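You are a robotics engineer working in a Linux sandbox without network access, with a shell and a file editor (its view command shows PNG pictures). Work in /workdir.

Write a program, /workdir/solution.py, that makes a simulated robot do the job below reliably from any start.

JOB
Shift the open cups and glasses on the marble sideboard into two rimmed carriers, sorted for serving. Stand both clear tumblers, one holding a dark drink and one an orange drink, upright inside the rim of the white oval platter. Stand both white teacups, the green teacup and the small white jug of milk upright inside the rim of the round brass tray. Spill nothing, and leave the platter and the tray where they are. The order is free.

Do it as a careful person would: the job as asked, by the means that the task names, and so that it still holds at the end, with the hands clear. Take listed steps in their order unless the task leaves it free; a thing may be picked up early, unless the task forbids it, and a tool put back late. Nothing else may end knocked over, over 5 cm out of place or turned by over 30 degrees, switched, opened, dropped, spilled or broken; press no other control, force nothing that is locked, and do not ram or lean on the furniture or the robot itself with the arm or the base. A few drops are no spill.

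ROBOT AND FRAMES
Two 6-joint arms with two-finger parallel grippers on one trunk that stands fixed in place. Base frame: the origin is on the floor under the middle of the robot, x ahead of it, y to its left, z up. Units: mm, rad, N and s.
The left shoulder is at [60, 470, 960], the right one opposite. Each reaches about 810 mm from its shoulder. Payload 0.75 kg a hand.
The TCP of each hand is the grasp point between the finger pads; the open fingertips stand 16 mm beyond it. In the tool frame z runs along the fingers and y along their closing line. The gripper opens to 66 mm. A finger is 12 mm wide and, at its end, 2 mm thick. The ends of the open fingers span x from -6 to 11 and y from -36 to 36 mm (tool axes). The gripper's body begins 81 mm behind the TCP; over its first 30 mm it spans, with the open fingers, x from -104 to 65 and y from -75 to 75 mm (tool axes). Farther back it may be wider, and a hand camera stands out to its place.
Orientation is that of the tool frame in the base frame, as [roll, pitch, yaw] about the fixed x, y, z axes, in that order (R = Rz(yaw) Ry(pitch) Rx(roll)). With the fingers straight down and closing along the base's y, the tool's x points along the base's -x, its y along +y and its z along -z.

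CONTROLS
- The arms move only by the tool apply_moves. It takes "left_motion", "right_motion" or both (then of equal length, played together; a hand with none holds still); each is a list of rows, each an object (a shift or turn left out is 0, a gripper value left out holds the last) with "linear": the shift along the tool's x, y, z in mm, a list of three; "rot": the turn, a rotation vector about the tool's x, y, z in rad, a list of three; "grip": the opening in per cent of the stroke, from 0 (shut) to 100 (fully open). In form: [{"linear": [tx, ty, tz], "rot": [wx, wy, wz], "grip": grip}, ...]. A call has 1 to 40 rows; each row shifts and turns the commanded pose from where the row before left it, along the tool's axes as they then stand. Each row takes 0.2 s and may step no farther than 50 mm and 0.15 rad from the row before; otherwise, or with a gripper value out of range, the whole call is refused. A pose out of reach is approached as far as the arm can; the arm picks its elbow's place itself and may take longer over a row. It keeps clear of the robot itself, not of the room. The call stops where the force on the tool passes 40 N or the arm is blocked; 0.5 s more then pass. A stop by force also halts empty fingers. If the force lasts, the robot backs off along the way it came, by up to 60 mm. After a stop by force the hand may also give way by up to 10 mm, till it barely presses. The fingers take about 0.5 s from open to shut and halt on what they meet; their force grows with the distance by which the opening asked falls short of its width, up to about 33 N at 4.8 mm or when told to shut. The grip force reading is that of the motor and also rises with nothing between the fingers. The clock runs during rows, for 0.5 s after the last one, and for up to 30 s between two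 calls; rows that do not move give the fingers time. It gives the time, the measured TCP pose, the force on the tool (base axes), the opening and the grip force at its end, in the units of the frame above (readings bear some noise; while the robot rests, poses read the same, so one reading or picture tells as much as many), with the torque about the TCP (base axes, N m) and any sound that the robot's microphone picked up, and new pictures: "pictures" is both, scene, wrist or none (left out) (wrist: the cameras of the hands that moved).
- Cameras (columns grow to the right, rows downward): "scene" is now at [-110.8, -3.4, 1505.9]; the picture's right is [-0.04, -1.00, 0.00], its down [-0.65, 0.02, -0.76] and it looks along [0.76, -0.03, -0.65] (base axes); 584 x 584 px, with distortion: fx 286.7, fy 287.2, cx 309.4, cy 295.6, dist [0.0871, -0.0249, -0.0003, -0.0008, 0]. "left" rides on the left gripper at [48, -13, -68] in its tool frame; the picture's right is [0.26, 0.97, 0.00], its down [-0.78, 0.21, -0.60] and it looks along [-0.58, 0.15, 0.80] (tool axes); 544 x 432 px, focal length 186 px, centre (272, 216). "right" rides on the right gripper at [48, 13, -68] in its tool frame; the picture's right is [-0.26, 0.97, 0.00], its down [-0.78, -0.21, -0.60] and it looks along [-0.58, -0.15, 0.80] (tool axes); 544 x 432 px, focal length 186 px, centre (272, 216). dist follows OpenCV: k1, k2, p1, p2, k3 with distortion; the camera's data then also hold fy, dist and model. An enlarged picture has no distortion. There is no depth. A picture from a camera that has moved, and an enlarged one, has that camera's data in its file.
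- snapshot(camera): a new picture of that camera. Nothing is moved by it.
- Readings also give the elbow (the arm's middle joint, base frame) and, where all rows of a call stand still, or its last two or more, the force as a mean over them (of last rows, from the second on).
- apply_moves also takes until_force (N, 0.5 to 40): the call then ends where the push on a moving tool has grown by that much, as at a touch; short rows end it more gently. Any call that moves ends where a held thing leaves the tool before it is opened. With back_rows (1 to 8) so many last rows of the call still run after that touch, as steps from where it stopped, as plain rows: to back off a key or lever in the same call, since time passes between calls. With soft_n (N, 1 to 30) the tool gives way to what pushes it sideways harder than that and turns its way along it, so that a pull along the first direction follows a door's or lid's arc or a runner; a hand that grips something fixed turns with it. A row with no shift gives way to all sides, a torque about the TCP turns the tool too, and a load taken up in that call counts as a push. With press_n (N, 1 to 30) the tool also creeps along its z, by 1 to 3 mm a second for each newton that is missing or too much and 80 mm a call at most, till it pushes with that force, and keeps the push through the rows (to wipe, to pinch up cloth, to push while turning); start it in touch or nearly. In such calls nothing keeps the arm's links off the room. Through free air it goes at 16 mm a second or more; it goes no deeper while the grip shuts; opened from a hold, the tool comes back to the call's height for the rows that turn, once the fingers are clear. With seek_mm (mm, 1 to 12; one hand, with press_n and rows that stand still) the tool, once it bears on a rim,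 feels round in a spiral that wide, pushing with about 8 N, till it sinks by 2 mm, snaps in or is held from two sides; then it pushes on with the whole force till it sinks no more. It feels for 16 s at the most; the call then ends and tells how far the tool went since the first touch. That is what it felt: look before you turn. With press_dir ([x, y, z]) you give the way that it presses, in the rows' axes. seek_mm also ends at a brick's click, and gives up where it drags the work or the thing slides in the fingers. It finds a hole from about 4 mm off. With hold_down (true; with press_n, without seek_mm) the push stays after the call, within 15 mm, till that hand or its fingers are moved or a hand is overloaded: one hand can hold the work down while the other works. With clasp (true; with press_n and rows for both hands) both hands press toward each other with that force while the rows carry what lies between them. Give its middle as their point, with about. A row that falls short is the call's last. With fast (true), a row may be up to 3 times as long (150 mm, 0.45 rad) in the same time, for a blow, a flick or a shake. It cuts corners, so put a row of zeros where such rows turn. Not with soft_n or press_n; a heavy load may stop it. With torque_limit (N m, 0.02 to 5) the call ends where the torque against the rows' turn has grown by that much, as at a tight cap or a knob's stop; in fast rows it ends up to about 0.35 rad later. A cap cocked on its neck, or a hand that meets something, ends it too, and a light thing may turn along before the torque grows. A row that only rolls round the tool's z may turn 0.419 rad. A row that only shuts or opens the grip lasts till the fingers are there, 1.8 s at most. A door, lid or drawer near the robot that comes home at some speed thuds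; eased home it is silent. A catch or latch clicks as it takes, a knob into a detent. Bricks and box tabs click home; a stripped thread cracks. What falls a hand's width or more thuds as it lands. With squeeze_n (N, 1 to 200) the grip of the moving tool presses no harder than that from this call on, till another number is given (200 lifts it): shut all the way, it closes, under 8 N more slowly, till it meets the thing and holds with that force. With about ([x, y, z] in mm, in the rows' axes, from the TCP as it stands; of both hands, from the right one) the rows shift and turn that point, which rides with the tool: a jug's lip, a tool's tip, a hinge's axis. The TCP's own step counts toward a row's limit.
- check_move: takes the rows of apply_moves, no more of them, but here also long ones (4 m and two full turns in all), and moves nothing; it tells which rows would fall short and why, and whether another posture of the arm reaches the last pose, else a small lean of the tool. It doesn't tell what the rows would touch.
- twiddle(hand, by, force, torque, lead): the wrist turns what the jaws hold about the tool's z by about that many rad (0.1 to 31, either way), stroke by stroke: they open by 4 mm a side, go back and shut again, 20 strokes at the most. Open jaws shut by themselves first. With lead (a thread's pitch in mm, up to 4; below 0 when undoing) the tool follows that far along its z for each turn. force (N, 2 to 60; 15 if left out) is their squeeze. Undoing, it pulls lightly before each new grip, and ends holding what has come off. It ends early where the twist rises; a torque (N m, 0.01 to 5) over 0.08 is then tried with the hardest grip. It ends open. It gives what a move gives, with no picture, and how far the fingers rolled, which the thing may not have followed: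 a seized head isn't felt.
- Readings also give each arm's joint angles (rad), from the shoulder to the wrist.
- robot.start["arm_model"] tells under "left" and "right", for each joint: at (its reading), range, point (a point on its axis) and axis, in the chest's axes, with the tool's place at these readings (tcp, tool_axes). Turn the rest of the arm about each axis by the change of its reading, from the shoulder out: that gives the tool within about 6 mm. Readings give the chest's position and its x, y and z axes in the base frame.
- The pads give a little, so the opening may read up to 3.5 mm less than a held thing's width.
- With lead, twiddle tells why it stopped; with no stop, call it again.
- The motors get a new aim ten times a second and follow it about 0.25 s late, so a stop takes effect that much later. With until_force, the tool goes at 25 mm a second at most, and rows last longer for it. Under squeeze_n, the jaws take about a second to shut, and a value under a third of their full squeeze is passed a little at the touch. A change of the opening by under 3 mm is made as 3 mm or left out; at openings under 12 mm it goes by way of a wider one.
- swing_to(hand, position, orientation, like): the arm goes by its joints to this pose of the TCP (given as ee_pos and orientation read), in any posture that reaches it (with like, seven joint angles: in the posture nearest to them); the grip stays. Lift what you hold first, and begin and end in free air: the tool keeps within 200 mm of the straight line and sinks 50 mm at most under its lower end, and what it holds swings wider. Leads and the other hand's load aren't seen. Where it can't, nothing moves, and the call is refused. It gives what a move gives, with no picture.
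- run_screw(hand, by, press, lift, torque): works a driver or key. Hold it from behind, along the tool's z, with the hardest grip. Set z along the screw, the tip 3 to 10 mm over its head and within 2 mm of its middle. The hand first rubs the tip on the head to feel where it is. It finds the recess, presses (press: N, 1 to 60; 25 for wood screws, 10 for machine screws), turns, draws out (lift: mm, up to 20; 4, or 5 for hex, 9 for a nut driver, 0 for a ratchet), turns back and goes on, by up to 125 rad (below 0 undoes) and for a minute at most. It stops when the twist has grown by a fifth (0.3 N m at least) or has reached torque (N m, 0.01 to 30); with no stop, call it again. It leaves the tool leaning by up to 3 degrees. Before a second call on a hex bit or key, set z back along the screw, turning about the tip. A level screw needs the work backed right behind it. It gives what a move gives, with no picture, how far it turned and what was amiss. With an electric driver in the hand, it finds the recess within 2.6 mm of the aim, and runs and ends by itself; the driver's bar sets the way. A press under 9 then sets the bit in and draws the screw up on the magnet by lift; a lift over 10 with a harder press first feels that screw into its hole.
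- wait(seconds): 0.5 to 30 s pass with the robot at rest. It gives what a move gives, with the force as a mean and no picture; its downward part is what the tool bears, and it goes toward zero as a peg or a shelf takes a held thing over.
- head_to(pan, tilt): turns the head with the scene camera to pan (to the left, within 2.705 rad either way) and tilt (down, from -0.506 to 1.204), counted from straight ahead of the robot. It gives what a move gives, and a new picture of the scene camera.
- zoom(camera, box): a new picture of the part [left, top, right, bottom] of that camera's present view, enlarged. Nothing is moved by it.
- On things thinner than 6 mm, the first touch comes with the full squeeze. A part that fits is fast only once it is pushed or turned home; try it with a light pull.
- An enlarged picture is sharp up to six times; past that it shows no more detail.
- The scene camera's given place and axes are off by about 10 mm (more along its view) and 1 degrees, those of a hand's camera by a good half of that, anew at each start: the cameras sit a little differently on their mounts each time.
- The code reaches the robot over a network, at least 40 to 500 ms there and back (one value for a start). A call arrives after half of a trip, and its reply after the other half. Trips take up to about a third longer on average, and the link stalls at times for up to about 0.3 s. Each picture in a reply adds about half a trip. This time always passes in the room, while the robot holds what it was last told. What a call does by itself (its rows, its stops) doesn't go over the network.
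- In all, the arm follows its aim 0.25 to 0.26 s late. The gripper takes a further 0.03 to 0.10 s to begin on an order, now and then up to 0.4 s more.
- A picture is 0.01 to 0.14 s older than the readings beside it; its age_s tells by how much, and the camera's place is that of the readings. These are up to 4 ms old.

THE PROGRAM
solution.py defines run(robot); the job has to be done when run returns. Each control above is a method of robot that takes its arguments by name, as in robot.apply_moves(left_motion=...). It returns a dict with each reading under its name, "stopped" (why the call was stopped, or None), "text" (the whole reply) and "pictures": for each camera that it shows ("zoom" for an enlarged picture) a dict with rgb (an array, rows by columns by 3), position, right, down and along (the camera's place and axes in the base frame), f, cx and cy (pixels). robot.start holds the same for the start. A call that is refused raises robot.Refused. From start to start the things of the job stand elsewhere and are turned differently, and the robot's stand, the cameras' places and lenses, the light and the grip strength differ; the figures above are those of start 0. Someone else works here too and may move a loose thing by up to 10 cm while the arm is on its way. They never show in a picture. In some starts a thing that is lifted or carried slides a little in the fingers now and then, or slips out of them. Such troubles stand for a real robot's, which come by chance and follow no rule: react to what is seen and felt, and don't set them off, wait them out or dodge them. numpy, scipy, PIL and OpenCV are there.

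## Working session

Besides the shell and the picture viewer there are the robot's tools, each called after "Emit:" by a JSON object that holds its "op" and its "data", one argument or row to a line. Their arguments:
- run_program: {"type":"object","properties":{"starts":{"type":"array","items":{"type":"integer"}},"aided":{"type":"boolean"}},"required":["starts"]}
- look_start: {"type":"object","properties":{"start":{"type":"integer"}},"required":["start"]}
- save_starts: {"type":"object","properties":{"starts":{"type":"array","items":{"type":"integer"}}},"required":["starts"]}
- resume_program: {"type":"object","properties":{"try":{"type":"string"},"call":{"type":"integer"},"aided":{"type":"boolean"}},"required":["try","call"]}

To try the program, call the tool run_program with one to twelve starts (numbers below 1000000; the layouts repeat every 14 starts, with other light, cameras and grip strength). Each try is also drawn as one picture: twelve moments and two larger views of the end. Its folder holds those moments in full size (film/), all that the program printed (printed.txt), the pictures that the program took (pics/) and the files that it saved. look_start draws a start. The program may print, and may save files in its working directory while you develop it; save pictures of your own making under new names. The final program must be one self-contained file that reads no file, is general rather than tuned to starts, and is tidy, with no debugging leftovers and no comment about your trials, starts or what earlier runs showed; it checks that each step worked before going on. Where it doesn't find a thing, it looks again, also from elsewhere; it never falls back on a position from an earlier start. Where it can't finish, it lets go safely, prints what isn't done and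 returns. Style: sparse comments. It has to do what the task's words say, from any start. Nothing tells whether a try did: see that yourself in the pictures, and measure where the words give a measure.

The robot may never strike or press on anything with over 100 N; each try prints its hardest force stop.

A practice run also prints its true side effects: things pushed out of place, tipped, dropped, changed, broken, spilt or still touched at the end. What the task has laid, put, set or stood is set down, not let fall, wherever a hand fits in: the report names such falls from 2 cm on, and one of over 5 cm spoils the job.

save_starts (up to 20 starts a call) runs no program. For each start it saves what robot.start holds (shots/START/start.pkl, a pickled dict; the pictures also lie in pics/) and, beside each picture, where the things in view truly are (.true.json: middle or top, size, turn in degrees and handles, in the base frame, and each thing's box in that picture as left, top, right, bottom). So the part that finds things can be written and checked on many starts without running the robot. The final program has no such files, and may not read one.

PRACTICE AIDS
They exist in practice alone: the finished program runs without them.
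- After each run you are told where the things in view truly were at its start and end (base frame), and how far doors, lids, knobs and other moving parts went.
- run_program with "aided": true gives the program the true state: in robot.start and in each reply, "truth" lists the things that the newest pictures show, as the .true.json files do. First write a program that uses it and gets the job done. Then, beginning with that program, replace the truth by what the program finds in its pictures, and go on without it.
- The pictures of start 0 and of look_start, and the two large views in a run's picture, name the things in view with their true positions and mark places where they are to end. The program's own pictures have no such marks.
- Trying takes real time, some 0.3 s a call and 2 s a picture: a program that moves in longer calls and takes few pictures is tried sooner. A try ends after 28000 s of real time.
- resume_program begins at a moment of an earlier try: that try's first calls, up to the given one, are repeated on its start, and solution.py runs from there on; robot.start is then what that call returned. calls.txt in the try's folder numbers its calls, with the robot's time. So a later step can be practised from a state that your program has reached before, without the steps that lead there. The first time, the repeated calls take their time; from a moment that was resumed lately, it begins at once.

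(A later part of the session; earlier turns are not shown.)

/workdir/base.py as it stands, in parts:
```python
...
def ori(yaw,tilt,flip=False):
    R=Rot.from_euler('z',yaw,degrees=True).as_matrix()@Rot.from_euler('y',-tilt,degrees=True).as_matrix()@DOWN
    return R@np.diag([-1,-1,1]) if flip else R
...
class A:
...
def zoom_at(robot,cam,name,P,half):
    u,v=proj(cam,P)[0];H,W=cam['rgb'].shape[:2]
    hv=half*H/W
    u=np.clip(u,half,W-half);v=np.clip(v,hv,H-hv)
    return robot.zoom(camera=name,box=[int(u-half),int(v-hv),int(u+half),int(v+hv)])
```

View /tmp/m.png

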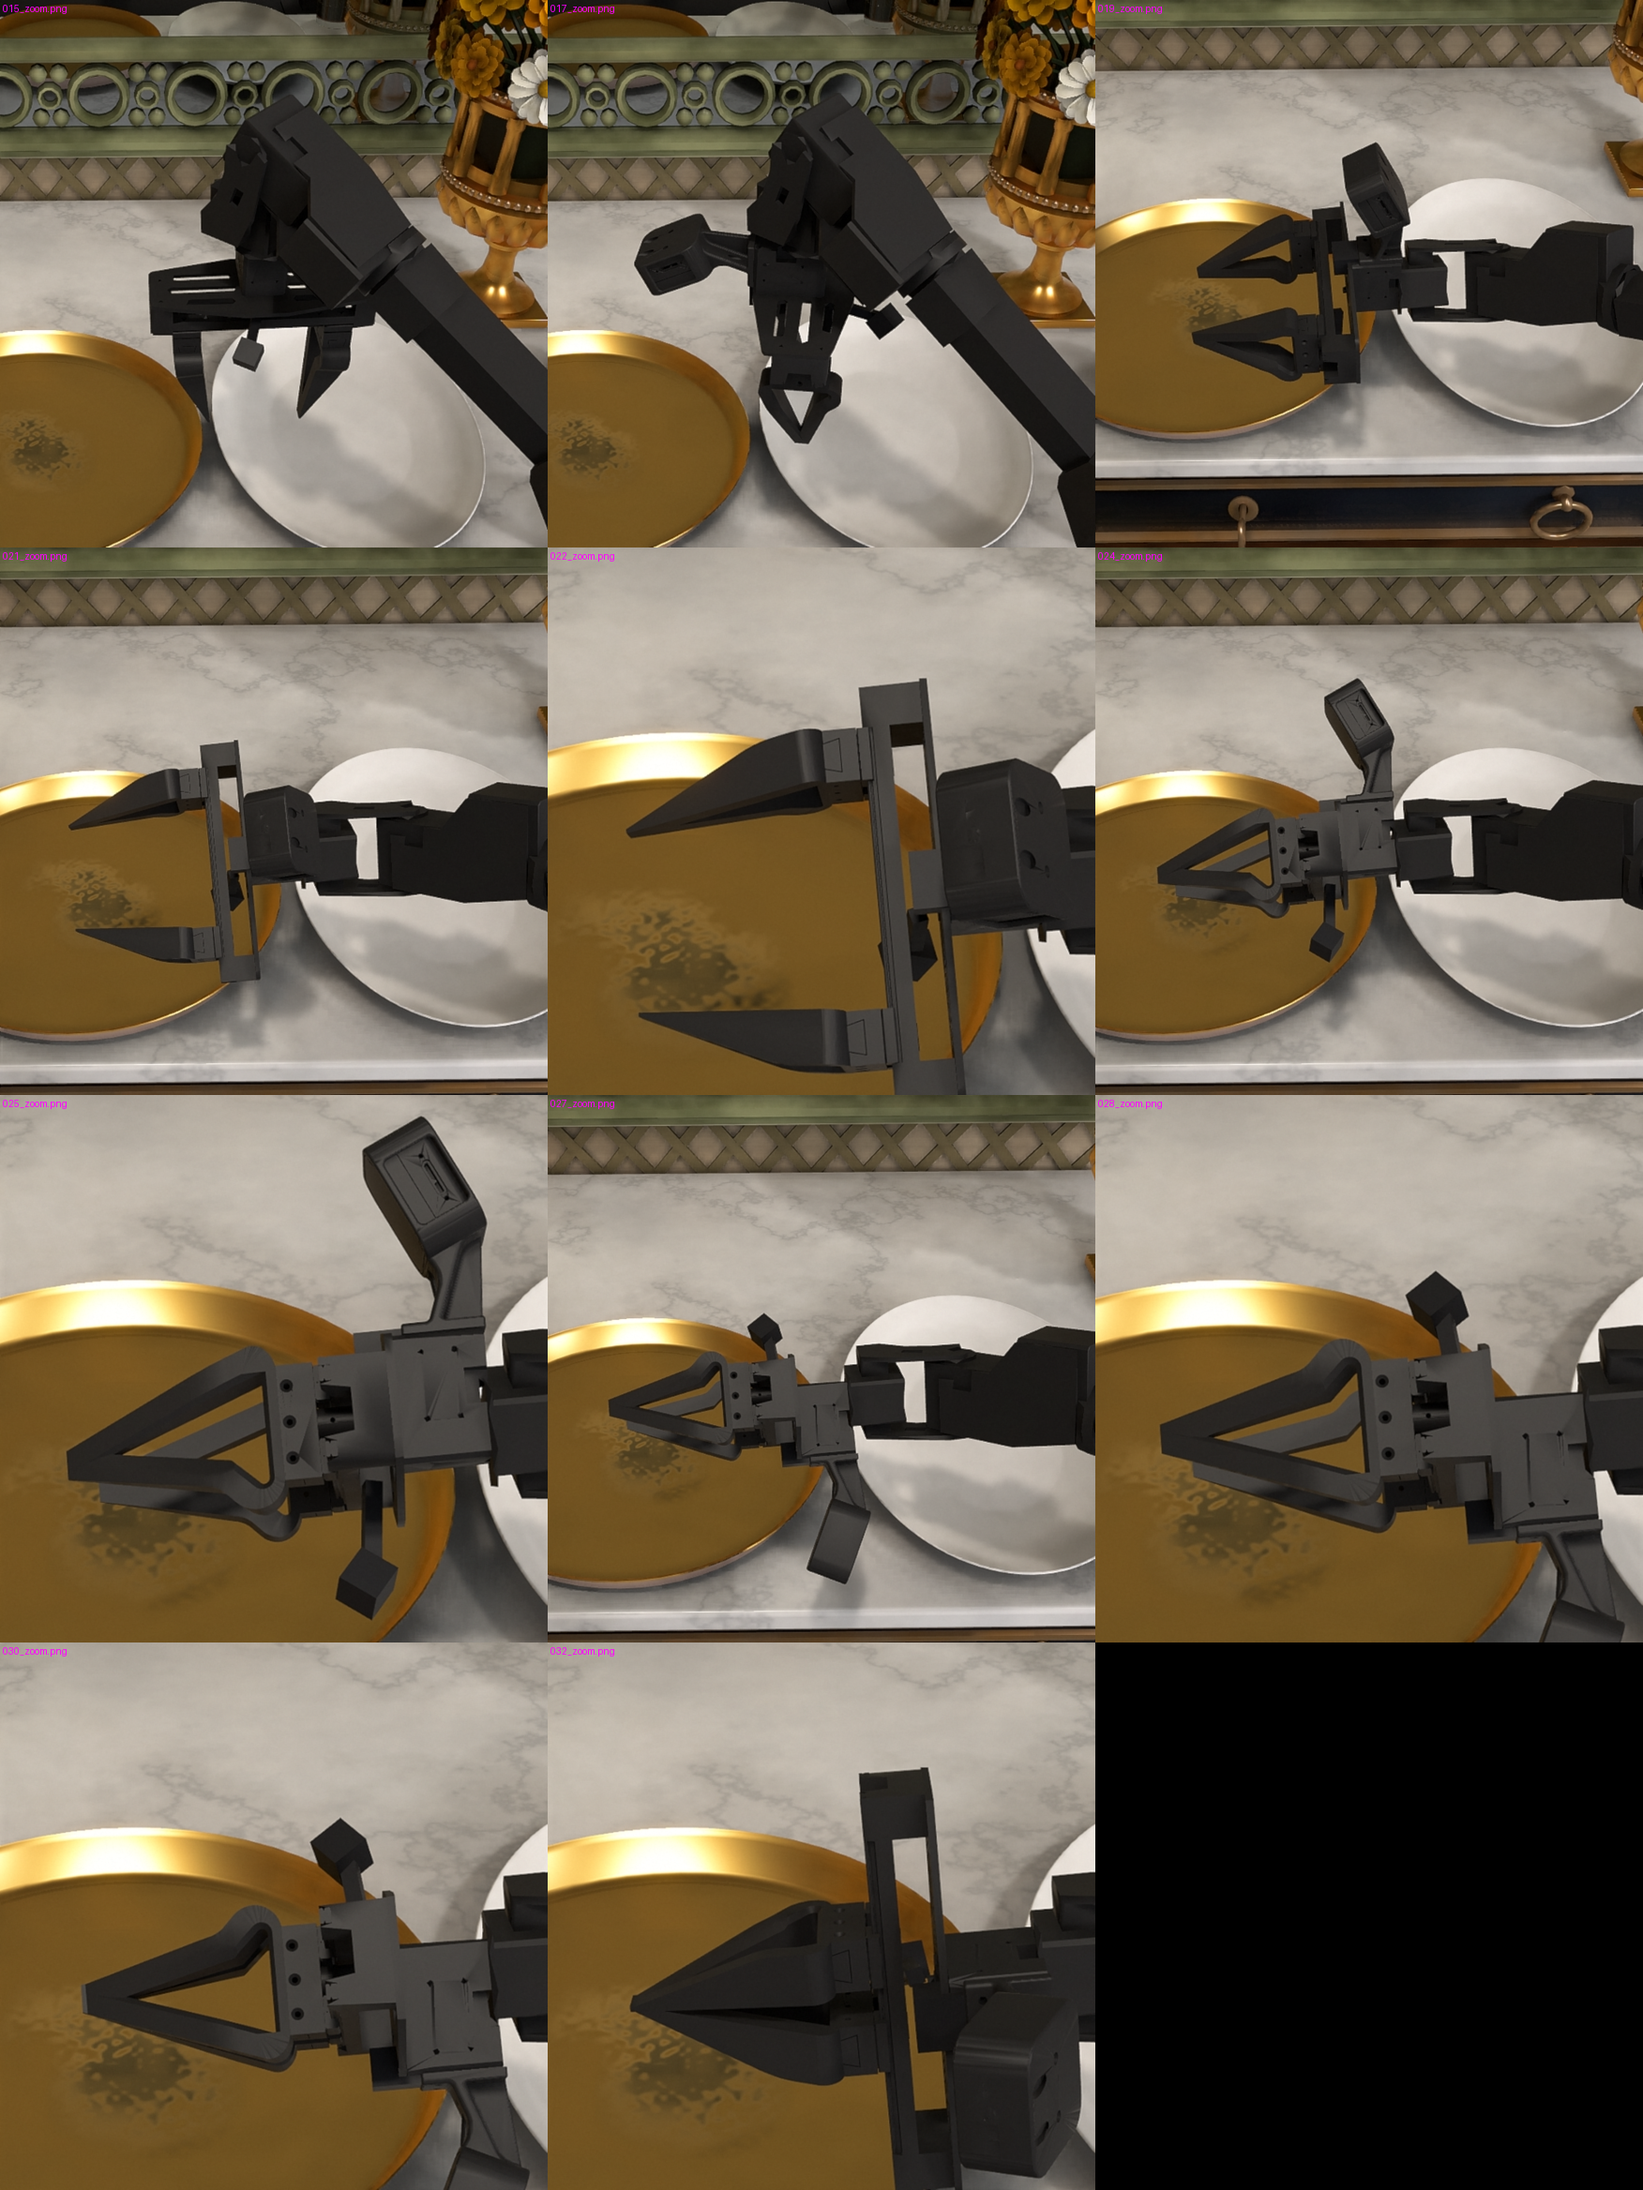

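```bash
cd /workdir; cat > e2.py <<'E'
def run(robot):
    a=A(robot);log=[]
    def go(*x,**k):
        r=a.go(*x,**k);log.append((x[0],a.cmd[x[0]],{k:v for k,v in r.items() if k!='pictures'}))
    go('right',[280,-450,1150],ori(0,0))
    for p,R in (([430,-130,1110],ori(40,35)),([470,80,1080],ori(55,50)),([400,-400,1120],ori(10,20))):
        p=np.array(p,float)
        go('right',p,R)
        for d in (5,10,15,20,30,40,35,30,25,20,10,0,40,0,40,0,0):
            go('right',p+[0,0,d],R)
        for d in (5,10,15,20,15,10,5,0,-5,-10,0):
            go('right',p+[d*0.8,-d*.6,0],R)
    pickle.dump(log,open('log.pkl','wb'))
E
cat base.py e2.py > solution.py
```

```text
(no output)
```

Emit:
{"op": "run_program", "data": {
  "starts": [0]
}}

```text
start 0: the program ran to its end; ended at 81 s after 88 calls; force stops 0; side effects: none; picture: runs/004_start0/film.png
truly, at the start (base frame, mm): tumbler middle [588.0, -481.0, 976.0], turned 116.0 degrees; platter top [535.0, -210.0, 936.0], turned 0.0 degrees; tumbler middle [389.0, -412.0, 976.0], turned -61.0 degrees; teacup middle [423.0, -550.0, 961.0], turned 83.0 degrees; brass tray top [520.0, 90.0, 933.0], turned -90.0 degrees; teacup middle [389.0, 342.0, 961.0], turned 88.0 degrees; teacup middle [530.0, 342.0, 961.0], turned 90.0 degrees; milk jug middle [435.0, 552.0, 980.0], turned -101.0 degrees; drawer key middle [365.0, 40.0, 842.0], turned to -0.0 degrees (shut 0.0, open 90.0); brass tray middle [520.0, 90.0, 943.0], turned -90.0 degrees; candle drawer ring middle [352.0, -695.0, 832.0], turned to 0.0 degrees (shut 0.0, open 120.0); silk daisy middle [547.0, 357.0, 1181.0], turned -90.0 degrees; silk marigold middle [588.0, 319.0, 1181.0], turned -90.0 degrees; silk marigold middle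 [570.0, 344.0, 1212.0], turned -90.0 degrees; silk marigold middle [609.0, 308.0, 1205.0], turned -90.0 degrees; silk marigold middle [546.0, 409.0, 1181.0], turned -90.0 degrees
truly, at the end (base frame, mm): tumbler middle [588.0, -481.0, 976.0], turned 116.0 degrees; platter top [535.0, -210.0, 936.0], turned 0.0 degrees; tumbler middle [389.0, -412.0, 976.0], turned -61.0 degrees; teacup middle [423.0, -550.0, 961.0], turned 83.0 degrees; brass tray top [520.0, 90.0, 933.0], turned -90.0 degrees; teacup middle [389.0, 342.0, 961.0], turned 88.0 degrees; teacup middle [530.0, 342.0, 961.0], turned 90.0 degrees; milk jug middle [435.0, 552.0, 980.0], turned -101.0 degrees; silk marigold middle [679.0, -424.0, 1181.0], turned -90.0 degrees; silk daisy middle [681.0, -377.0, 1181.0], turned -90.0 degrees; serving platter middle [535.0, -210.0, 944.0], turned 0.0 degrees; silk marigold middle [684.0, -477.0, 1182.0], turned -91.0 degrees; silk marigold middle [678.0, -450.0, 1208.0], turned -90.0 degrees; drawer key middle [365.0, 40.0, 842.0], turned to -0.0 degrees (shut 0.0, open 90.0); silk marigold middle [692.0, -377.0, 1219.0], turned -90.0 degrees; brass tray middle [520.0, 90.0, 943.0], turned -90.0 degrees
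truly, parts that move: drawer key turns from 0 (shut) to 90 (open) degrees: -0 at the start, -0 to -0 on the way, -0 at the end; candle drawer ring turns from 0 (shut) to 120 (open) degrees: 0 at the start, 0 to 0 on the way, 0 at the end; silver drawer ring turns from 0 (shut) to 120 (open) degrees: 0 at the start, 0 to 0 on the way, 0 at the end; silver drawer slides from 0 (shut) to 400 (open) mm: 0 at the start, 0 to 0 on the way, 0 at the end
[5.2, 1.2, 7.5] open 66.0 0.1 stop None t 64.6
right cmd [ 400. -400. 1145.] err [ 0.4  2.2 -2. ] rot [-0.9  0.4  0.1] F [7.2, 0.6, 8.6] open 66.0 0.0 stop None t 65.4
right cmd [ 400. -400. 1140.] err [ 1.4  2.5 -3. ] rot [-1.   0.6  0.2] F [8.3, 2.9, 8.0] open 66.0 0.0 stop None t 66.2
right cmd [ 400. -400. 1130.] err [ 1.7  2.5 -6.5] rot [-1.   1.   0.2] F [11.4, 3.3, 8.9] open 66.0 0.1 stop None t 67.0
right cmd [ 400. -400. 1120.] err [ 1.6  2.7 -7.1] rot [-1.1  1.1  0.3] F [12.9, 3.0, 7.4] open 66.0 0.1 stop None t 67.8
right cmd [ 400. -400. 1160.] err [-1.   2.  -3.6] rot [-0.7 -0.   0. ] F [-10.7, -2.2, -10.2] open 66.0 0.2 stop None t 68.8
right cmd [ 400. -400. 1120.] err [ 3.4  2.9 -4.5] rot [-1.   1.   0.3] F [11.8, 4.5, 7.8] open 66.0 0.0 stop None t 69.7
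right cmd [ 400. -400. 1160.] err [-0.9  1.5 -4.6] rot [-0.9  0.1  0.1] F [-8.1, -0.8, -9.7] open 66.0 0.0 stop None t 70.7
right cmd [ 400. -400. 1120.] err [ 3.5  1.3 -5.2] rot [-1.   1.   0.2] F [12.3, 4.8, 7.3] open 66.0 0.1 stop None t 71.7
right cmd [ 400. -400. 1120.] err [ 3.5  1.2 -6.3] rot [-1.   1.   0.2] F [12.2, 3.1, 7.1] open 66.0 0.1 stop None t 72.5
right cmd [ 404. -403. 1120.] err [ 0.4  0.7 -6.3] rot [-1.1  1.1  0.1] F [0.2, 1.3, -2.8] open 66.0 0.2 stop None t 73.3
right cmd [ 408. -406. 1120.] err [-2.4  1.4 -3.8] rot [-1.   0.8  0.2] F [-9.1, -0.2, -6.3] open 66.0 0.0 stop None t 74.1
right cmd [ 412. -409. 1120.] err [-3.6  0.6 -1.9] rot [-0.9  0.4  0.2] F [-9.9, -1.1, -6.6] open 66.0 0.1 stop None t 74.9
right cmd [ 416. -412. 1120.] err [-2.2  1.2 -1.3] rot [-0.9  0.3  0.2] F [-11.3, -1.3, -7.5] open 66.0 0.0 stop None t 75.7
right cmd [ 412. -409. 1120.] err [ 1.6  0.5 -1.4] rot [-0.8  0.4  0.2] F [4.2, -0.4, 4.1] open 66.0 0.0 stop None t 76.5
right cmd [ 408. -406. 1120.] err [ 3.3  1.3 -5.5] rot [-0.9  0.9  0.1] F [12.1, 0.9, 7.7] open 66.0 0.0 stop None t 77.3
right cmd [ 404. -403. 1120.] err [ 3.4  1.1 -6.8] rot [-1.   1.2  0.1] F [12.5, 1.6, 8.6] open 66.0 0.1 stop None t 78.1
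right cmd [ 400. -400. 1120.] err [ 3.5  0.8 -6.7] rot [-1.   1.   0.1] F [13.2, 2.4, 7.9] open 66.0 0.1 stop None t 78.9
right cmd [ 396. -397. 1120.] err [ 4.   1.5 -6.3] rot [-1.   0.9  0.2] F [13.3, 0.9, 7.3] open 66.0 0.2 stop None t 79.7
right cmd [ 392. -394. 1120.] err [ 4.1  1.5 -6.2] rot [-1.   0.9  0.1] F [13.1, 2.6, 6.5] open 66.0 0.1 stop None t 80.5
right cmd [ 400. -400. 1120.] err [-2.1  1.1 -5.3] rot [-1.1  0.7  0.2] F [-7.3, -0.4, -7.0] open 66.0 0.0 stop None t 81.3
```

```bash
cd /workdir; ls runs/004*; cat runs/004*/printed.txt
```

```text
calls.txt
film
film.png
log.pkl
pics
printed.txt
solution.py
right cmd [ 280. -450. 1150.] err [-2.  -1.4 -4.8] rot [-0.6  0.4 -0.1] F [-7.6, -0.9, -7.4] open 66.0 0.1 stop None t 2.2
right cmd [ 430. -130. 1110.] err [-2.8 -3.4 -9.8] rot [-1.5  0.7 -0.1] F [-10.2, -10.0, -5.3] open 66.0 0.0 stop None t 5.2
right cmd [ 430. -130. 1115.] err [-1.2 -0.8 -8.7] rot [-1.2  0.3  0.1] F [-12.5, -11.1, -8.8] open 66.0 0.0 stop None t 6.0
right cmd [ 430. -130. 1120.] err [-0.7 -0.2 -8.5] rot [-1.2  0.3  0.1] F [-10.6, -11.1, -8.9] open 66.0 0.1 stop None t 6.8
right cmd [ 430. -130. 1125.] err [-1.  -0.5 -7.6] rot [-1.2  0.2  0.1] F [-11.4, -10.4, -9.7] open 66.0 0.0 stop None t 7.6
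right cmd [ 430. -130. 1130.] err [-1.1 -0.7 -7.8] rot [-1.3  0.2  0. ] F [-10.6, -10.5, -10.0] open 66.0 0.0 stop None t 8.4
right cmd [ 430. -130. 1140.] err [-0.7 -0.3 -8. ] rot [-1.2  0.2  0. ] F [-11.3, -11.4, -10.5] open 66.0 0.1 stop None t 9.2
right cmd [ 430. -130. 1150.] err [-0.7 -0.3 -7.7] rot [-1.2  0.2  0. ] F [-12.9, -11.1, -10.5] open 66.0 0.1 stop None t 10.0
right cmd [ 430. -130. 1145.] err [ 0.   0.9 -2.6] rot [-1.1 -0.   0. ] F [0.0, -0.3, 4.5] open 66.0 0.0 stop None t 10.8
right cmd [ 430. -130. 1140.] err [ 0.4  1.1 -4.9] rot [-1.3  0.2  0.1] F [3.5, 4.3, 8.0] open 66.0 0.1 stop None t 11.6
right cmd [ 430. -130. 1135.] err [ 0.7  1.4 -8.1] rot [-1.4  0.4  0.2] F [4.4, 5.2, 8.6] open 66.0 0.0 stop None t 12.4
right cmd [ 430. -130. 1130.] err [ 1.   1.8 -9.7] rot [-1.6  0.4  0.1] F [6.0, 6.8, 7.7] open 66.0 0.0 stop None t 13.2
right cmd [ 430. -130. 1120.] err [  1.1   2.2 -12.3] rot [-1.8  0.7  0.3] F [8.5, 7.9, 7.8] open 66.0 0.1 stop None t 14.0
right cmd [ 430. -130. 1110.] err [  1.1   2.3 -13.7] rot [-1.9  0.9  0.4] F [9.8, 8.8, 7.0] open 66.0 0.1 stop None t 14.8
right cmd [ 430. -130. 1150.] err [-0.3  0.4 -8.5] rot [-1.1  0.2 -0. ] F [-11.4, -10.4, -9.6] open 66.0 0.0 stop None t 15.7
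right cmd [ 430. -130. 1110.] err [  1.8   2.7 -10.3] rot [-1.7  0.7  0.1] F [7.2, 6.0, 7.1] open 66.0 0.0 stop None t 16.8
right cmd [ 430. -130. 1150.] err [ 0.2  1.1 -8.4] rot [-1.2  0.2  0.1] F [-10.6, -10.2, -9.8] open 66.0 0.1 stop None t 17.8
right cmd [ 430. -130. 1110.] err [  1.3   2.6 -13.8] rot [-1.9  1.   0.3] F [10.1, 9.1, 6.4] open 66.0 0.1 stop None t 18.8
right cmd [ 430. -130. 1110.] err [  1.4   2.8 -15.6] rot [-1.9  1.   0.3] F [10.3, 8.9, 7.1] open 66.0 0.0 stop None t 19.6
right cmd [ 434. -133. 1110.] err [  0.2   2.5 -15.5] rot [-2.1  1.   0.3] F [-1.8, 0.4, -3.5] open 66.0 0.0 stop None t 20.4
right cmd [ 438. -136. 1110.] err [ -0.1   1.7 -15.1] rot [-2.1  1.   0.1] F [-5.9, -4.8, -7.3] open 66.0 0.2 stop None t 21.2
right cmd [ 442. -139. 1110.] err [ -0.9   1.5 -14.3] rot [-1.9  1.   0.2] F [-6.0, -3.7, -6.0] open 66.0 0.0 stop None t 22.0
right cmd [ 446. -142. 1110.] err [ -1.    1.5 -11.9] rot [-1.7  0.7  0.3] F [-8.4, -6.0, -7.3] open 66.0 0.1 stop None t 22.8
right cmd [ 442. -139. 1110.] err [  1.3   0.5 -11.6] rot [-1.6  0.7  0.2] F [-2.3, -3.7, -4.5] open 66.0 0.1 stop None t 23.6
right cmd [ 438. -136. 1110.] err [  1.5   1.6 -11.5] rot [-1.6  0.7  0.2] F [0.2, -0.1, -0.9] open 66.0 0.0 stop None t 24.4
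right cmd [ 434. -133. 1110.] err [  2.7   2.1 -11.5] rot [-1.6  0.6  0.3] F [6.6, 4.8, 4.7] open 66.0 0.1 stop None t 25.2
right cmd [ 430. -130. 1110.] err [  3.3   2.4 -11.7] rot [-1.6  0.6  0.1] F [8.7, 7.0, 6.3] open 66.0 0.0 stop None t 26.0
right cmd [ 426. -127. 1110.] err [  3.    2.9 -13.6] rot [-1.7  0.8  0.3] F [10.4, 8.2, 5.3] open 66.0 0.1 stop None t 26.8
right cmd [ 422. -124. 1110.] err [  3.    2.5 -16.5] rot [-2.1  1.   0.1] F [12.8, 11.6, 6.8] open 66.0 0.1 stop None t 27.5
right cmd [ 430. -130. 1110.] err [ -0.1   3.1 -17.5] rot [-2.1  1.   0.1] F [1.3, 2.6, -1.8] open 66.0 0.1 stop None t 28.3
right cmd [ 470.   80. 1080.] err [  1.8  -2.2 -12.4] rot [-1.8  0.1  0. ] F [-17.5, -23.0, -9.0] open 66.0 0.0 stop None t 30.6
right cmd [ 470.   80. 1085.] err [  1.3  -1.1 -12.8] rot [-1.8  0.   0. ] F [-17.3, -24.5, -10.3] open 66.0 0.0 stop None t 31.4
right cmd [ 470.   80. 1090.] err [  1.4  -0.7 -12. ] rot [-1.7 -0.   0. ] F [-18.4, -24.2, -10.4] open 66.0 0.0 stop None t 32.2
right cmd [ 470.   80. 1095.] err [  1.3  -0.2 -11.7] rot [-1.7 -0.   0.1] F [-17.8, -24.7, -11.6] open 66.0 0.0 stop None t 33.0
right cmd [ 470.   80. 1100.] err [  0.9   0.4 -12.1] rot [-1.7 -0.   0.1] F [-17.8, -24.3, -10.5] open 66.0 0.0 stop None t 33.8
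right cmd [ 470.   80. 1110.] err [  0.7   0.5 -12.4] rot [-1.7 -0.   0.3] F [-15.7, -23.0, -10.3] open 66.0 0.1 stop None t 34.6
right cmd [ 470.   80. 1120.] err [  1.1   1.2 -13.4] rot [-1.7 -0.   0.3] F [-5.0, -6.7, -0.8] open 66.0 0.1 stop None t 35.4
right cmd [ 470.   80. 1115.] err [  4.2   5.  -37.8] rot [-3.4  1.3  0.2] F [14.1, 17.6, 1.6] open 66.0 0.1 stop None t 36.2
right cmd [ 470.   80. 1110.] err [  3.7   4.7 -38.4] rot [-3.4  1.3  0.2] F [7.9, 9.9, 0.5] open 66.0 0.1 stop None t 37.2
right cmd [ 470.   80. 1105.] err [  3.7   4.4 -39.1] rot [-3.5  1.4  0.1] F [21.8, 28.8, 8.1] open 66.0 0.1 stop None t 38.0
right cmd [ 470.   80. 1100.] err [  4.1   5.1 -39.2] rot [-3.5  1.4  0.1] F [21.9, 29.5, 8.9] open 66.0 0.0 stop None t 38.8
right cmd [ 470.   80. 1090.] err [  3.5   4.2 -38.6] rot [-3.5  1.5  0. ] F [22.8, 30.1, 8.7] open 66.0 0.1 stop None t 39.5
right cmd [ 470.   80. 1080.] err [  2.8   3.3 -39. ] rot [-3.5  1.5  0.2] F [21.7, 29.3, 6.6] open 66.0 0.1 stop None t 40.3
right cmd [ 470.   80. 1120.] err [  0.7   1.8 -13.1] rot [-1.5  0.   0.3] F [-6.6, -8.3, -2.4] open 66.0 0.0 stop None t 41.5
right cmd [ 470.   80. 1080.] err [  2.9   4.  -38.4] rot [-3.4  1.4  0.2] F [21.2, 27.4, 7.1] open 66.0 0.0 stop None t 42.5
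right cmd [ 470.   80. 1120.] err [  0.3   1.7 -12.6] rot [-1.5 -0.1  0.2] F [-7.2, -10.3, -2.9] open 66.0 0.0 stop None t 43.6
right cmd [ 470.   80. 1080.] err [  3.1   4.  -38.6] rot [-3.5  1.5  0. ] F [20.9, 28.3, 6.4] open 66.0 0.1 stop None t 44.5
right cmd [ 470.   80. 1080.] err [  2.9   3.8 -38.8] rot [-3.4  1.5  0.1] F [20.8, 28.8, 7.3] open 66.0 0.1 stop None t 45.3
right cmd [ 474.   77. 1080.] err [  0.5   5.4 -38.8] rot [-3.4  1.4  0.3] F [20.0, 28.6, 7.4] open 66.0 0.0 stop None t 46.2
right cmd [ 478.   74. 1080.] err [  1.6   4.2 -38.5] rot [-3.4  1.4  0.2] F [9.4, 13.0, -0.8] open 66.0 0.0 stop None t 47.0
right cmd [ 482.   71. 1080.] err [  1.    4.8 -36.7] rot [-3.2  1.4  0.3] F [0.7, 2.3, -5.2] open 66.0 0.1 stop None t 47.9
right cmd [ 486.   68. 1080.] err [  1.    4.2 -35.8] rot [-3.2  1.4  0.3] F [-1.9, -0.3, -6.1] open 66.0 0.0 stop None t 48.7
right cmd [ 482.   71. 1080.] err [  3.    2.9 -35.5] rot [-3.1  1.3  0.3] F [10.2, 10.2, -0.3] open 66.0 0.1 stop None t 49.5
right cmd [ 478.   74. 1080.] err [  2.9   3.1 -35.4] rot [-3.2  1.4  0.3] F [16.4, 20.2, 4.3] open 66.0 0.1 stop None t 50.3
right cmd [ 474.   77. 1080.] err [  3.4   2.7 -35.2] rot [-3.1  1.3  0.2] F [4.3, 3.8, -2.9] open 66.0 0.1 stop None t 51.1
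right cmd [ 470.   80. 1080.] err [  2.5   3.1 -34.8] rot [-3.1  1.3  0.2] F [4.6, 5.8, -1.5] open 66.0 0.1 stop None t 51.9
right cmd [ 466.   83. 1080.] err [  3.2   2.9 -34.7] rot [-3.2  1.2  0.2] F [6.1, 8.2, -1.0] open 66.0 0.0 stop None t 52.7
right cmd [ 462.   86. 1080.] err [  2.8   2.9 -34.4] rot [-3.2  1.2  0.2] F [-2.2, -3.5, -6.0] open 66.0 0.0 stop None t 53.5
right cmd [ 470.   80. 1080.] err [  0.2   5.2 -33.9] rot [-3.1  1.1  0.3] F [17.6, 23.5, 7.5] open 66.0 0.0 stop None t 54.3
right cmd [ 400. -400. 1120.] err [ 4.8  4.2 -7.5] rot [-1.   0.8  0.3] F [10.0, 3.4, 3.4] open 66.0 0.1 stop None t 58.3
right cmd [ 400. -400. 1125.] err [  2.    2.8 -12.2] rot [-1.1  1.6  0.2] F [1.7, 2.2, -9.2] open 66.0 0.1 stop None t 59.0
right cmd [ 400. -400. 1130.] err [  1.6   2.7 -10.9] rot [-1.1  1.4  0.2] F [-0.2, 0.0, -9.0] open 66.0 0.0 stop None t 59.8
right cmd [ 400. -400. 1135.] err [ 1.3  2.5 -9.6] rot [-1.1  1.2  0.2] F [-0.7, 0.8, -8.9] open 66.0 0.1 stop None t 60.6
right cmd [ 400. -400. 1140.] err [ 0.9  2.5 -9.9] rot [-1.   1.   0.1] F [-1.6, -0.5, -8.6] open 66.0 0.0 stop None t 61.4
right cmd [ 400. -400. 1150.] err [-0.2  2.1 -7.2] rot [-0.9  0.7  0.1] F [-4.1, -2.4, -9.3] open 66.0 0.0 stop None t 62.2
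right cmd [ 400. -400. 1160.] err [-1.8  1.7 -4.4] rot [-0.8  0.3  0. ] F [-7.3, -2.0, -10.5] open 66.0 0.1 stop None t 63.0
right cmd [ 400. -400. 1155.] err [-1.3  1.8  0.1] rot [-0.8  0.1  0. ] F [5.3, 1.7, 7.5] open 66.0 0.1 stop None t 63.8
right cmd [ 400. -400. 1150.] err [-0.1  2.1 -0.9] rot [-0.8  0.3  0.1] F [5.2, 1.2, 7.5] open 66.0 0.1 stop None t 64.6
right cmd [ 400. -400. 1145.] err [ 0.4  2.2 -2. ] rot [-0.9  0.4  0.1] F [7.2, 0.6, 8.6] open 66.0 0.0 stop None t 65.4
right cmd [ 400. -400. 1140.] err [ 1.4  2.5 -3. ] rot [-1.   0.6  0.2] F [8.3, 2.9, 8.0] open 66.0 0.0 stop None t 66.2
right cmd [ 400. -400. 1130.] err [ 1.7  2.5 -6.5] rot [-1.   1.   0.2] F [11.4, 3.3, 8.9] open 66.0 0.1 stop None t 67.0
right cmd [ 400. -400. 1120.] err [ 1.6  2.7 -7.1] rot [-1.1  1.1  0.3] F [12.9, 3.0, 7.4] open 66.0 0.1 stop None t 67.8
right cmd [ 400. -400. 1160.] err [-1.   2.  -3.6] rot [-0.7 -0.   0. ] F [-10.7, -2.2, -10.2] open 66.0 0.2 stop None t 68.8
right cmd [ 400. -400. 1120.] err [ 3.4  2.9 -4.5] rot [-1.   1.   0.3] F [11.8, 4.5, 7.8] open 66.0 0.0 stop None t 69.7
right cmd [ 400. -400. 1160.] err [-0.9  1.5 -4.6] rot [-0.9  0.1  0.1] F [-8.1, -0.8, -9.7] open 66.0 0.0 stop None t 70.7
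right cmd [ 400. -400. 1120.] err [ 3.5  1.3 -5.2] rot [-1.   1.   0.2] F [12.3, 4.8, 7.3] open 66.0 0.1 stop None t 71.7
right cmd [ 400. -400. 1120.] err [ 3.5  1.2 -6.3] rot [-1.   1.   0.2] F [12.2, 3.1, 7.1] open 66.0 0.1 stop None t 72.5
right cmd [ 404. -403. 1120.] err [ 0.4  0.7 -6.3] rot [-1.1  1.1  0.1] F [0.2, 1.3, -2.8] open 66.0 0.2 stop None t 73.3
right cmd [ 408. -406. 1120.] err [-2.4  1.4 -3.8] rot [-1.   0.8  0.2] F [-9.1, -0.2, -6.3] open 66.0 0.0 stop None t 74.1
right cmd [ 412. -409. 1120.] err [-3.6  0.6 -1.9] rot [-0.9  0.4  0.2] F [-9.9, -1.1, -6.6] open 66.0 0.1 stop None t 74.9
right cmd [ 416. -412. 1120.] err [-2.2  1.2 -1.3] rot [-0.9  0.3  0.2] F [-11.3, -1.3, -7.5] open 66.0 0.0 stop None t 75.7
right cmd [ 412. -409. 1120.] err [ 1.6  0.5 -1.4] rot [-0.8  0.4  0.2] F [4.2, -0.4, 4.1] open 66.0 0.0 stop None t 76.5
right cmd [ 408. -406. 1120.] err [ 3.3  1.3 -5.5] rot [-0.9  0.9  0.1] F [12.1, 0.9, 7.7] open 66.0 0.0 stop None t 77.3
right cmd [ 404. -403. 1120.] err [ 3.4  1.1 -6.8] rot [-1.   1.2  0.1] F [12.5, 1.6, 8.6] open 66.0 0.1 stop None t 78.1
right cmd [ 400. -400. 1120.] err [ 3.5  0.8 -6.7] rot [-1.   1.   0.1] F [13.2, 2.4, 7.9] open 66.0 0.1 stop None t 78.9
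right cmd [ 396. -397. 1120.] err [ 4.   1.5 -6.3] rot [-1.   0.9  0.2] F [13.3, 0.9, 7.3] open 66.0 0.2 stop None t 79.7
right cmd [ 392. -394. 1120.] err [ 4.1  1.5 -6.2] rot [-1.   0.9  0.1] F [13.1, 2.6, 6.5] open 66.0 0.1 stop None t 80.5
right cmd [ 400. -400. 1120.] err [-2.1  1.1 -5.3] rot [-1.1  0.7  0.2] F [-7.3, -0.4, -7.0] open 66.0 0.0 stop None t 81.3
```

```bash
cd /workdir; cat > kin.py <<'E'
import numpy as np
from scipy.spatial.transform import Rotation as Rot
class Kin:
    def __init__(s,m,chest=np.array([0,0,960.])):
        s.at=np.array(m['at']);s.pt=np.array(m['point'])+chest;s.ax=np.array(m['axis']);s.tcp=np.array(m['tcp'])+chest
        s.R=np.array(m['tool_axes']).T; s.rng=np.array(m['range'])
    def fk(s,q):
        R=np.eye(3);t=np.zeros(3);P=[];A=[]
        for i in range(7):
            P.append(R@s.pt[i]+t);A.append(R@s.ax[i])
            if i==2: continue
            Q=Rot.from_rotvec(s.ax[i]*(q[i]-s.at[i])).as_matrix()
            t=t+R@(s.pt[i]-Q@s.pt[i]);R=R@Q
        return R@s.tcp+t,R@s.R,np.array(P),np.array(A)
    def ik(s,p,R,q):
        q=np.array(q,float)
        for it in range(50):
            x,Q,P,A=s.fk(q)
            e=np.r_[p-x,200*Rot.from_matrix(R@Q.T).as_rotvec()]
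            if np.abs(e).max()<1e-3: break
            J=np.r_[np.cross(A,x-P).T,200*A.T]
            q+=J.T@np.linalg.solve(J@J.T+1*np.eye(6),e)
        return q,np.abs(e).max()
E
python3 -c "
from base import *
from kin import *
st=pickle.load(open('shots/0/start.pkl','rb'))
K=Kin(st['arm_model']['right'])
np.set_printoptions(precision=2)
for h,(p,R),r in pickle.load(open('runs/004_start0/log.pkl','rb'))[:60]:
    q=np.array(r['right_joint angles']);x,Q,P,A=K.fk(q)
    qc,e=K.ik(p,R,q)
    print(p,'fkerr',x-r['right_ee_pos'],'dq',np.degrees(q-qc)[[0,1,3,4,5,6]],'q',q[[1,3,5]],'%.1f'%(r['right_ee_pos'][2]-p[2]))
"
```

```text
[ 280. -450. 1150.] fkerr [-0.06  0.06 -0.38] dq [ 0.2  -0.3   1.27 -0.58 -0.36  0.19] q [-0.41  1.7   1.87] -4.8
[ 430. -130. 1110.] fkerr [-0.26  0.1  -0.18] dq [ 0.27 -0.05  1.38 -0.86  0.29  0.35] q [0.1  1.43 1.04] -9.8
[ 430. -130. 1115.] fkerr [-0.25  0.35  0.59] dq [ 0.38  0.16  1.01 -0.89 -0.23  0.34] q [0.1  1.4  1.04] -8.7
[ 430. -130. 1120.] fkerr [-0.25  0.1   0.92] dq [ 0.38  0.24  0.84 -0.91 -0.19  0.38] q [0.11 1.38 1.06] -8.5
[ 430. -130. 1125.] fkerr [-0.05  0.17 -0.31] dq [ 0.38  0.24  0.86 -0.93 -0.09  0.19] q [0.11 1.36 1.08] -7.6
[ 430. -130. 1130.] fkerr [-0.33 -0.12  0.26] dq [ 0.38  0.1   0.97 -0.95 -0.07  0.24] q [0.11 1.34 1.1 ] -7.8
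[ 430. -130. 1140.] fkerr [0.04 0.   0.43] dq [ 0.38  0.17  0.92 -0.98 -0.21  0.32] q [0.12 1.3  1.13] -8.0
[ 430. -130. 1150.] fkerr [-0.22  0.03 -0.14] dq [ 0.38  0.16  0.95 -0.9  -0.11  0.23] q [0.12 1.26 1.17] -7.7
[ 430. -130. 1145.] fkerr [-0.15 -0.42 -0.1 ] dq [ 0.38  0.5  -0.43 -0.89  0.76  0.19] q [0.12 1.25 1.17] -2.6
[ 430. -130. 1140.] fkerr [-0.07 -0.04  0.08] dq [ 0.38  0.69 -0.34 -0.87  0.65  0.15] q [0.12 1.28 1.15] -4.9
[ 430. -130. 1135.] fkerr [ 0.27  0.39 -0.17] dq [ 0.38  0.98 -0.16 -0.85  0.47  0.11] q [0.13 1.3  1.13] -8.1
[ 430. -130. 1130.] fkerr [-0.38 -0.23 -0.06] dq [ 0.38  1.02 -0.01 -0.83  0.51  0.06] q [0.12 1.32 1.11] -9.7
[ 430. -130. 1120.] fkerr [-0.31 -0.24  0.05] dq [ 0.38  1.27  0.03 -0.79  0.5  -0.02] q [0.12 1.36 1.07] -12.3
[ 430. -130. 1110.] fkerr [-0.05  0.15  0.56] dq [ 0.38  1.44 -0.05 -0.75  0.46 -0.05] q [0.12 1.4  1.04] -13.7
[ 430. -130. 1150.] fkerr [-0.13 -0.18 -0.12] dq [ 0.38  0.28  0.95 -0.9  -0.22  0.29] q [0.12 1.26 1.17] -8.5
[ 430. -130. 1110.] fkerr [-0.24  0.21  0.71] dq [ 0.38  1.44 -0.62 -0.75  0.75  0.18] q [0.12 1.39 1.04] -10.3
[ 430. -130. 1150.] fkerr [ 0.08 -0.21 -0.1 ] dq [ 0.38  0.45  0.72 -0.9  -0.22  0.12] q [0.13 1.25 1.17] -8.4
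[ 430. -130. 1110.] fkerr [0.13 0.19 0.76] dq [ 0.38  1.62 -0.34 -0.75  0.69  0.06] q [0.13 1.4  1.04] -13.8
[ 430. -130. 1110.] fkerr [0.18 0.18 1.17] dq [ 0.38  1.62 -0.05 -0.75  0.35  0.06] q [0.13 1.4  1.04] -15.6
[ 434. -133. 1110.] fkerr [-0.14  0.75  1.02] dq [ 0.59  1.44  0.18 -0.95  0.32  0.34] q [0.13 1.4  1.04] -15.5
[ 438. -136. 1110.] fkerr [0.08 0.17 0.57] dq [ 0.51  1.25  0.42 -1.03  0.28  0.26] q [0.13 1.4  1.04] -15.1
[ 442. -139. 1110.] fkerr [-0.03  0.07  0.12] dq [ 0.54  1.05  0.63 -0.99  0.24  0.29] q [0.13 1.4  1.04] -14.3
[ 446. -142. 1110.] fkerr [-0.32 -0.01  0.33] dq [ 0.57  0.83  0.51 -1.01  0.29  0.21] q [0.13 1.39 1.04] -11.9
[ 442. -139. 1110.] fkerr [ 0.07 -0.48  0.04] dq [ 0.14  1.05  0.23 -0.71  0.35 -0.11] q [0.13 1.39 1.04] -11.6
[ 438. -136. 1110.] fkerr [-0.19  0.59  0.21] dq [ 0.34  1.25 -0.03 -0.74  0.28  0.03] q [0.13 1.39 1.04] -11.5
[ 434. -133. 1110.] fkerr [ 0.28 -0.27  0.27] dq [ 0.19  1.44 -0.28 -0.78  0.32 -0.07] q [0.13 1.39 1.04] -11.5
[ 430. -130. 1110.] fkerr [ 0.19 -0.16 -0.29] dq [ 0.15  1.62 -0.39 -0.69  0.35 -0.05] q [0.13 1.4  1.04] -11.7
[ 426. -127. 1110.] fkerr [0.3  0.23 0.46] dq [ 0.22  1.78 -0.43 -0.66  0.37 -0.1 ] q [0.13 1.4  1.04] -13.6
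[ 422. -124. 1110.] fkerr [ 0.22 -0.04 -0.22] dq [ 0.18  1.93 -0.11 -0.69  0.37  0.08] q [0.13 1.41 1.04] -16.5
[ 430. -130. 1110.] fkerr [-0.09  0.28  0.28] dq [ 0.67  1.56  0.46 -1.09  0.18  0.46] q [0.13 1.41 1.03] -17.5
[ 470.   80. 1080.] fkerr [-0.48  0.12  0.68] dq [ 0.02  0.35  0.91 -0.95  0.16 -0.16] q [0.7  0.7  0.89] -12.4
[ 470.   80. 1085.] fkerr [-0.04  0.17 -0.08] dq [ 0.08  0.56  0.75 -0.91  0.1  -0.22] q [0.72 0.66 0.92] -12.8
[ 470.   80. 1090.] fkerr [-0.11 -0.07 -0.09] dq [ 0.08  0.64  0.46 -0.88  0.32 -0.29] q [0.73 0.62 0.94] -12.0
[ 470.   80. 1095.] fkerr [ 0.31 -0.04 -0.65] dq [ 0.08  0.84  0.13 -0.84  0.44 -0.35] q [0.74 0.58 0.97] -11.7
[ 470.   80. 1100.] fkerr [-0.46  0.21 -0.11] dq [ 0.19  0.81  0.17 -0.8   0.44 -0.37] q [0.75 0.54 1.  ] -12.1
[ 470.   80. 1110.] fkerr [-0.14  0.48 -0.6 ] dq [ 0.19  0.72  0.49 -0.72  0.2  -0.52] q [0.79 0.45 1.06] -12.4
[ 470.   80. 1120.] fkerr [-0.14  0.06  1.11] dq [ 0.19 -2.49  6.94 -0.68 -3.24 -0.65] q [0.87 0.24 1.18] -13.4
[ 470.   80. 1115.] fkerr [-0.14  0.24 -0.44] dq [ 0.19  3.79 -1.43 -0.79  1.24 -0.39] q [0.87 0.34 1.13] -37.8
[ 470.   80. 1110.] fkerr [-0.11 -0.26  0.1 ] dq [ 0.19  3.02  0.09 -0.83  0.49 -0.29] q [0.83 0.44 1.07] -38.4
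[ 470.   80. 1105.] fkerr [-0.01  0.06  0.09] dq [ 0.19  3.11  0.05 -0.88  0.43 -0.21] q [0.81 0.49 1.03] -39.1
[ 470.   80. 1100.] fkerr [-0.1  -0.3   0.17] dq [ 0.19  3.61 -0.92 -0.91  0.95 -0.14] q [0.8  0.52 1.01] -39.2
[ 470.   80. 1090.] fkerr [-0.04 -0.31 -0.49] dq [ 0.19  3.44 -0.63 -0.99  0.95 -0.  ] q [0.78 0.61 0.95] -38.6
[ 470.   80. 1080.] fkerr [-0.36  0.06  0.43] dq [ 0.19  3.04  0.1  -0.84  0.45 -0.1 ] q [0.75 0.68 0.9 ] -39.0
[ 470.   80. 1120.] fkerr [-0.21  0.03 -0.57] dq [ 0.19  1.79 -1.49 -0.51  1.02 -0.49] q [0.87 0.25 1.17] -13.1
[ 470.   80. 1080.] fkerr [-0.06 -0.08  0.08] dq [ 0.19  3.33 -0.47 -0.84  0.73 -0.1 ] q [0.76 0.67 0.9 ] -38.4
[ 470.   80. 1120.] fkerr [ 0.39 -0.23 -0.27] dq [ 0.19 -3.63  9.35 -0.57 -4.5  -0.55] q [0.86 0.27 1.16] -12.6
[ 470.   80. 1080.] fkerr [-0.01 -0.27  0.27] dq [ 0.19  3.33 -0.47 -0.95  0.73  0.01] q [0.76 0.67 0.9 ] -38.6
[ 470.   80. 1080.] fkerr [ 0.01 -0.33  0.77] dq [ 0.19  3.16 -0.18 -0.95  0.56  0.01] q [0.75 0.68 0.9 ] -38.8
[ 474.   77. 1080.] fkerr [-0.07 -0.3  -0.08] dq [ 0.45  3.14 -0.03 -0.97  0.52  0.11] q [0.75 0.68 0.9 ] -38.8
[ 478.   74. 1080.] fkerr [ 0.15 -0.22  0.46] dq [ 0.29  2.98  0.15 -0.92  0.35 -0.01] q [0.75 0.68 0.9 ] -38.5
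[ 482.   71. 1080.] fkerr [-0.48  0.18  0.2 ] dq [ 0.43  2.93  0.03 -0.93  0.38  0.03] q [0.75 0.68 0.9 ] -36.7
[ 486.   68. 1080.] fkerr [0.43 0.02 0.11] dq [ 0.34  2.85  0.05 -0.93  0.34  0.01] q [0.75 0.68 0.9 ] -35.8
[ 482.   71. 1080.] fkerr [ 0.45 -0.13 -0.24] dq [ 0.09  2.93 -0.09 -0.75  0.44 -0.26] q [0.75 0.68 0.9 ] -35.5
[ 478.   74. 1080.] fkerr [-0.57  0.42  0.98] dq [ 0.18  2.87 -0.19 -0.69  0.52 -0.24] q [0.75 0.68 0.9 ] -35.4
[ 474.   77. 1080.] fkerr [ 0.09 -0.26 -0.16] dq [ 0.04  2.91 -0.15 -0.68  0.58 -0.29] q [0.75 0.68 0.9 ] -35.2
[ 470.   80. 1080.] fkerr [-0.25  0.28 -0.61] dq [ 0.19  2.93 -0.18 -0.78  0.62 -0.16] q [0.75 0.68 0.9 ] -34.8
[ 466.   83. 1080.] fkerr [ 0.08 -0.26  0.11] dq [ 0.06  2.87 -0.19 -0.65  0.58 -0.38] q [0.75 0.68 0.9 ] -34.7
[ 462.   86. 1080.] fkerr [ 0.17 -0.11 -0.21] dq [ 0.09  2.86 -0.16 -0.7   0.58 -0.26] q [0.75 0.68 0.9 ] -34.4
[ 470.   80. 1080.] fkerr [ 0.05 -0.04  0.2 ] dq [ 0.48  2.87 -0.3  -1.07  0.56  0.12] q [0.75 0.68 0.9 ] -33.9
[ 400. -400. 1120.] fkerr [-0.14 -0.04 -0.15] dq [ 1.09  1.5  -0.17 -1.07 -0.26  0.69] q [-0.23  1.68  1.36] -7.5
```

```bash
cd /workdir; python3 - <<'E'
import json,numpy as np
fl={}
names=set()
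for s in range(14):
    T=[]
    for c in ['scene','left','right']: T+=json.load(open(f'shots/{s}/pics/000_{c}.true.json'))['things']
    pl=[t['top'] for t in T if t['name']=='platter'][0]
    for t in T:
        names.add(t['name'])
        if 'silk' in t['name'] or 'urn' in t['name'] or 'sugar' in t['name']:
            fl[(t['name'],t['centre'][0]-pl[0]+535,t['centre'][1]-pl[1]-210,t['centre'][2])]=t
print(names)
for k,t in sorted(fl.items(),key=lambda k:k[0][2]): print(k,t['size'],t['yaw'],t['foot_top_z'])
E
cat > e3.py <<'E'
def run(robot):
    a=A(robot);log=[]
    def go(*x,**k):
        r=a.go(*x,**k);log.append((x[0],a.cmd[x[0]],{k:v for k,v in r.items() if k!='pictures'}))
    def full(h): robot.snapshot(camera=h)
    go('left',[250,250,1170],ori(0,0))
    go('left',[200,400,1170],ori(0,0))
    go('left',[160,680,1170],ori(60,0))
    cam=robot.head_to(pan=0,tilt=0.7)['pictures']['scene']
    for P,hf in (([620,440,1120],110),([560,380,980],60),([720,-430,1120],90),([435,552,980],48),([389,342,961],48),([423,-550,961],48),([389,-412,976],48)):
        zoom_at(robot,cam,'scene',P,hf)
    go('left',[300,560,1130],ori(10,0),pictures='wrist')
    go('left',[380,552,1110],ori(0,0),pictures='wrist')
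    c=a.r['pictures']['left'];zoom_at(robot,c,'left',[435,552,990],110)
    go('left',[340,552,1070],ori(0,25),pictures='wrist')
    c=a.r['pictures']['left'];zoom_at(robot,c,'left',[435,552,990],110)
    go('left',[310,342,1100],ori(-20,25),pictures='wrist')
    c=a.r['pictures']['left'];zoom_at(robot,c,'left',[389,342,970],110)
    go('left',[380,342,1100],ori(-20,0),pictures='wrist')
    c=a.r['pictures']['left'];zoom_at(robot,c,'left',[389,342,970],110)
    go('left',[280,342,1130],ori(-20,20),pictures='wrist')
    go('left',[300,342,1130],ori(10,70),pictures='wrist')
    go('left',[300,500,1130],ori(-10,70),pictures='wrist')
    go('left',[160,680,1170],ori(60,0))
    go('right',[330,-450,1130],ori(0,25),pictures='wrist')
    c=a.r['pictures']['right'];zoom_at(robot,c,'right',[389,-412,1000],110)
    go('right',[420,-200,1130],ori(-20,70),pictures='wrist')
    go('right',[480,0,1100],ori(65,75),pictures='wrist')
    c=a.r['pictures']['right'];zoom_at(robot,c,'right',[620,440,1120],130)
    pickle.dump(log,open('log.pkl','wb'))
E
cat base.py e3.py > solution.py
```

```text
{'drawer key', 'brass tray', 'tumbler', 'teacup', 'silk marigold', 'serving platter', 'platter', 'candle drawer ring', 'milk jug', 'silk daisy', 'silver drawer ring'}
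('silk marigold', 609.0, 308.0, 1205.0) [130.0, 72.0, 183.0] -90.0 [1112.0, 1298.0]
('silk daisy', 644.0, 312.0, 1183.0) [122.0, 59.0, 138.0] -90.0 [1113.0, 1253.0]
('silk marigold', 588.0, 319.0, 1181.0) [110.0, 79.0, 135.0] -90.0 [1112.0, 1250.0]
('silk marigold', 570.0, 344.0, 1212.0) [94.0, 113.0, 197.0] -90.0 [1112.0, 1312.0]
('silk daisy', 547.0, 357.0, 1181.0) [70.0, 124.0, 135.0] -90.0 [1112.0, 1250.0]
('silk marigold', 546.0, 409.0, 1181.0) [56.0, 124.0, 134.0] -90.0 [1113.0, 1249.0]
```

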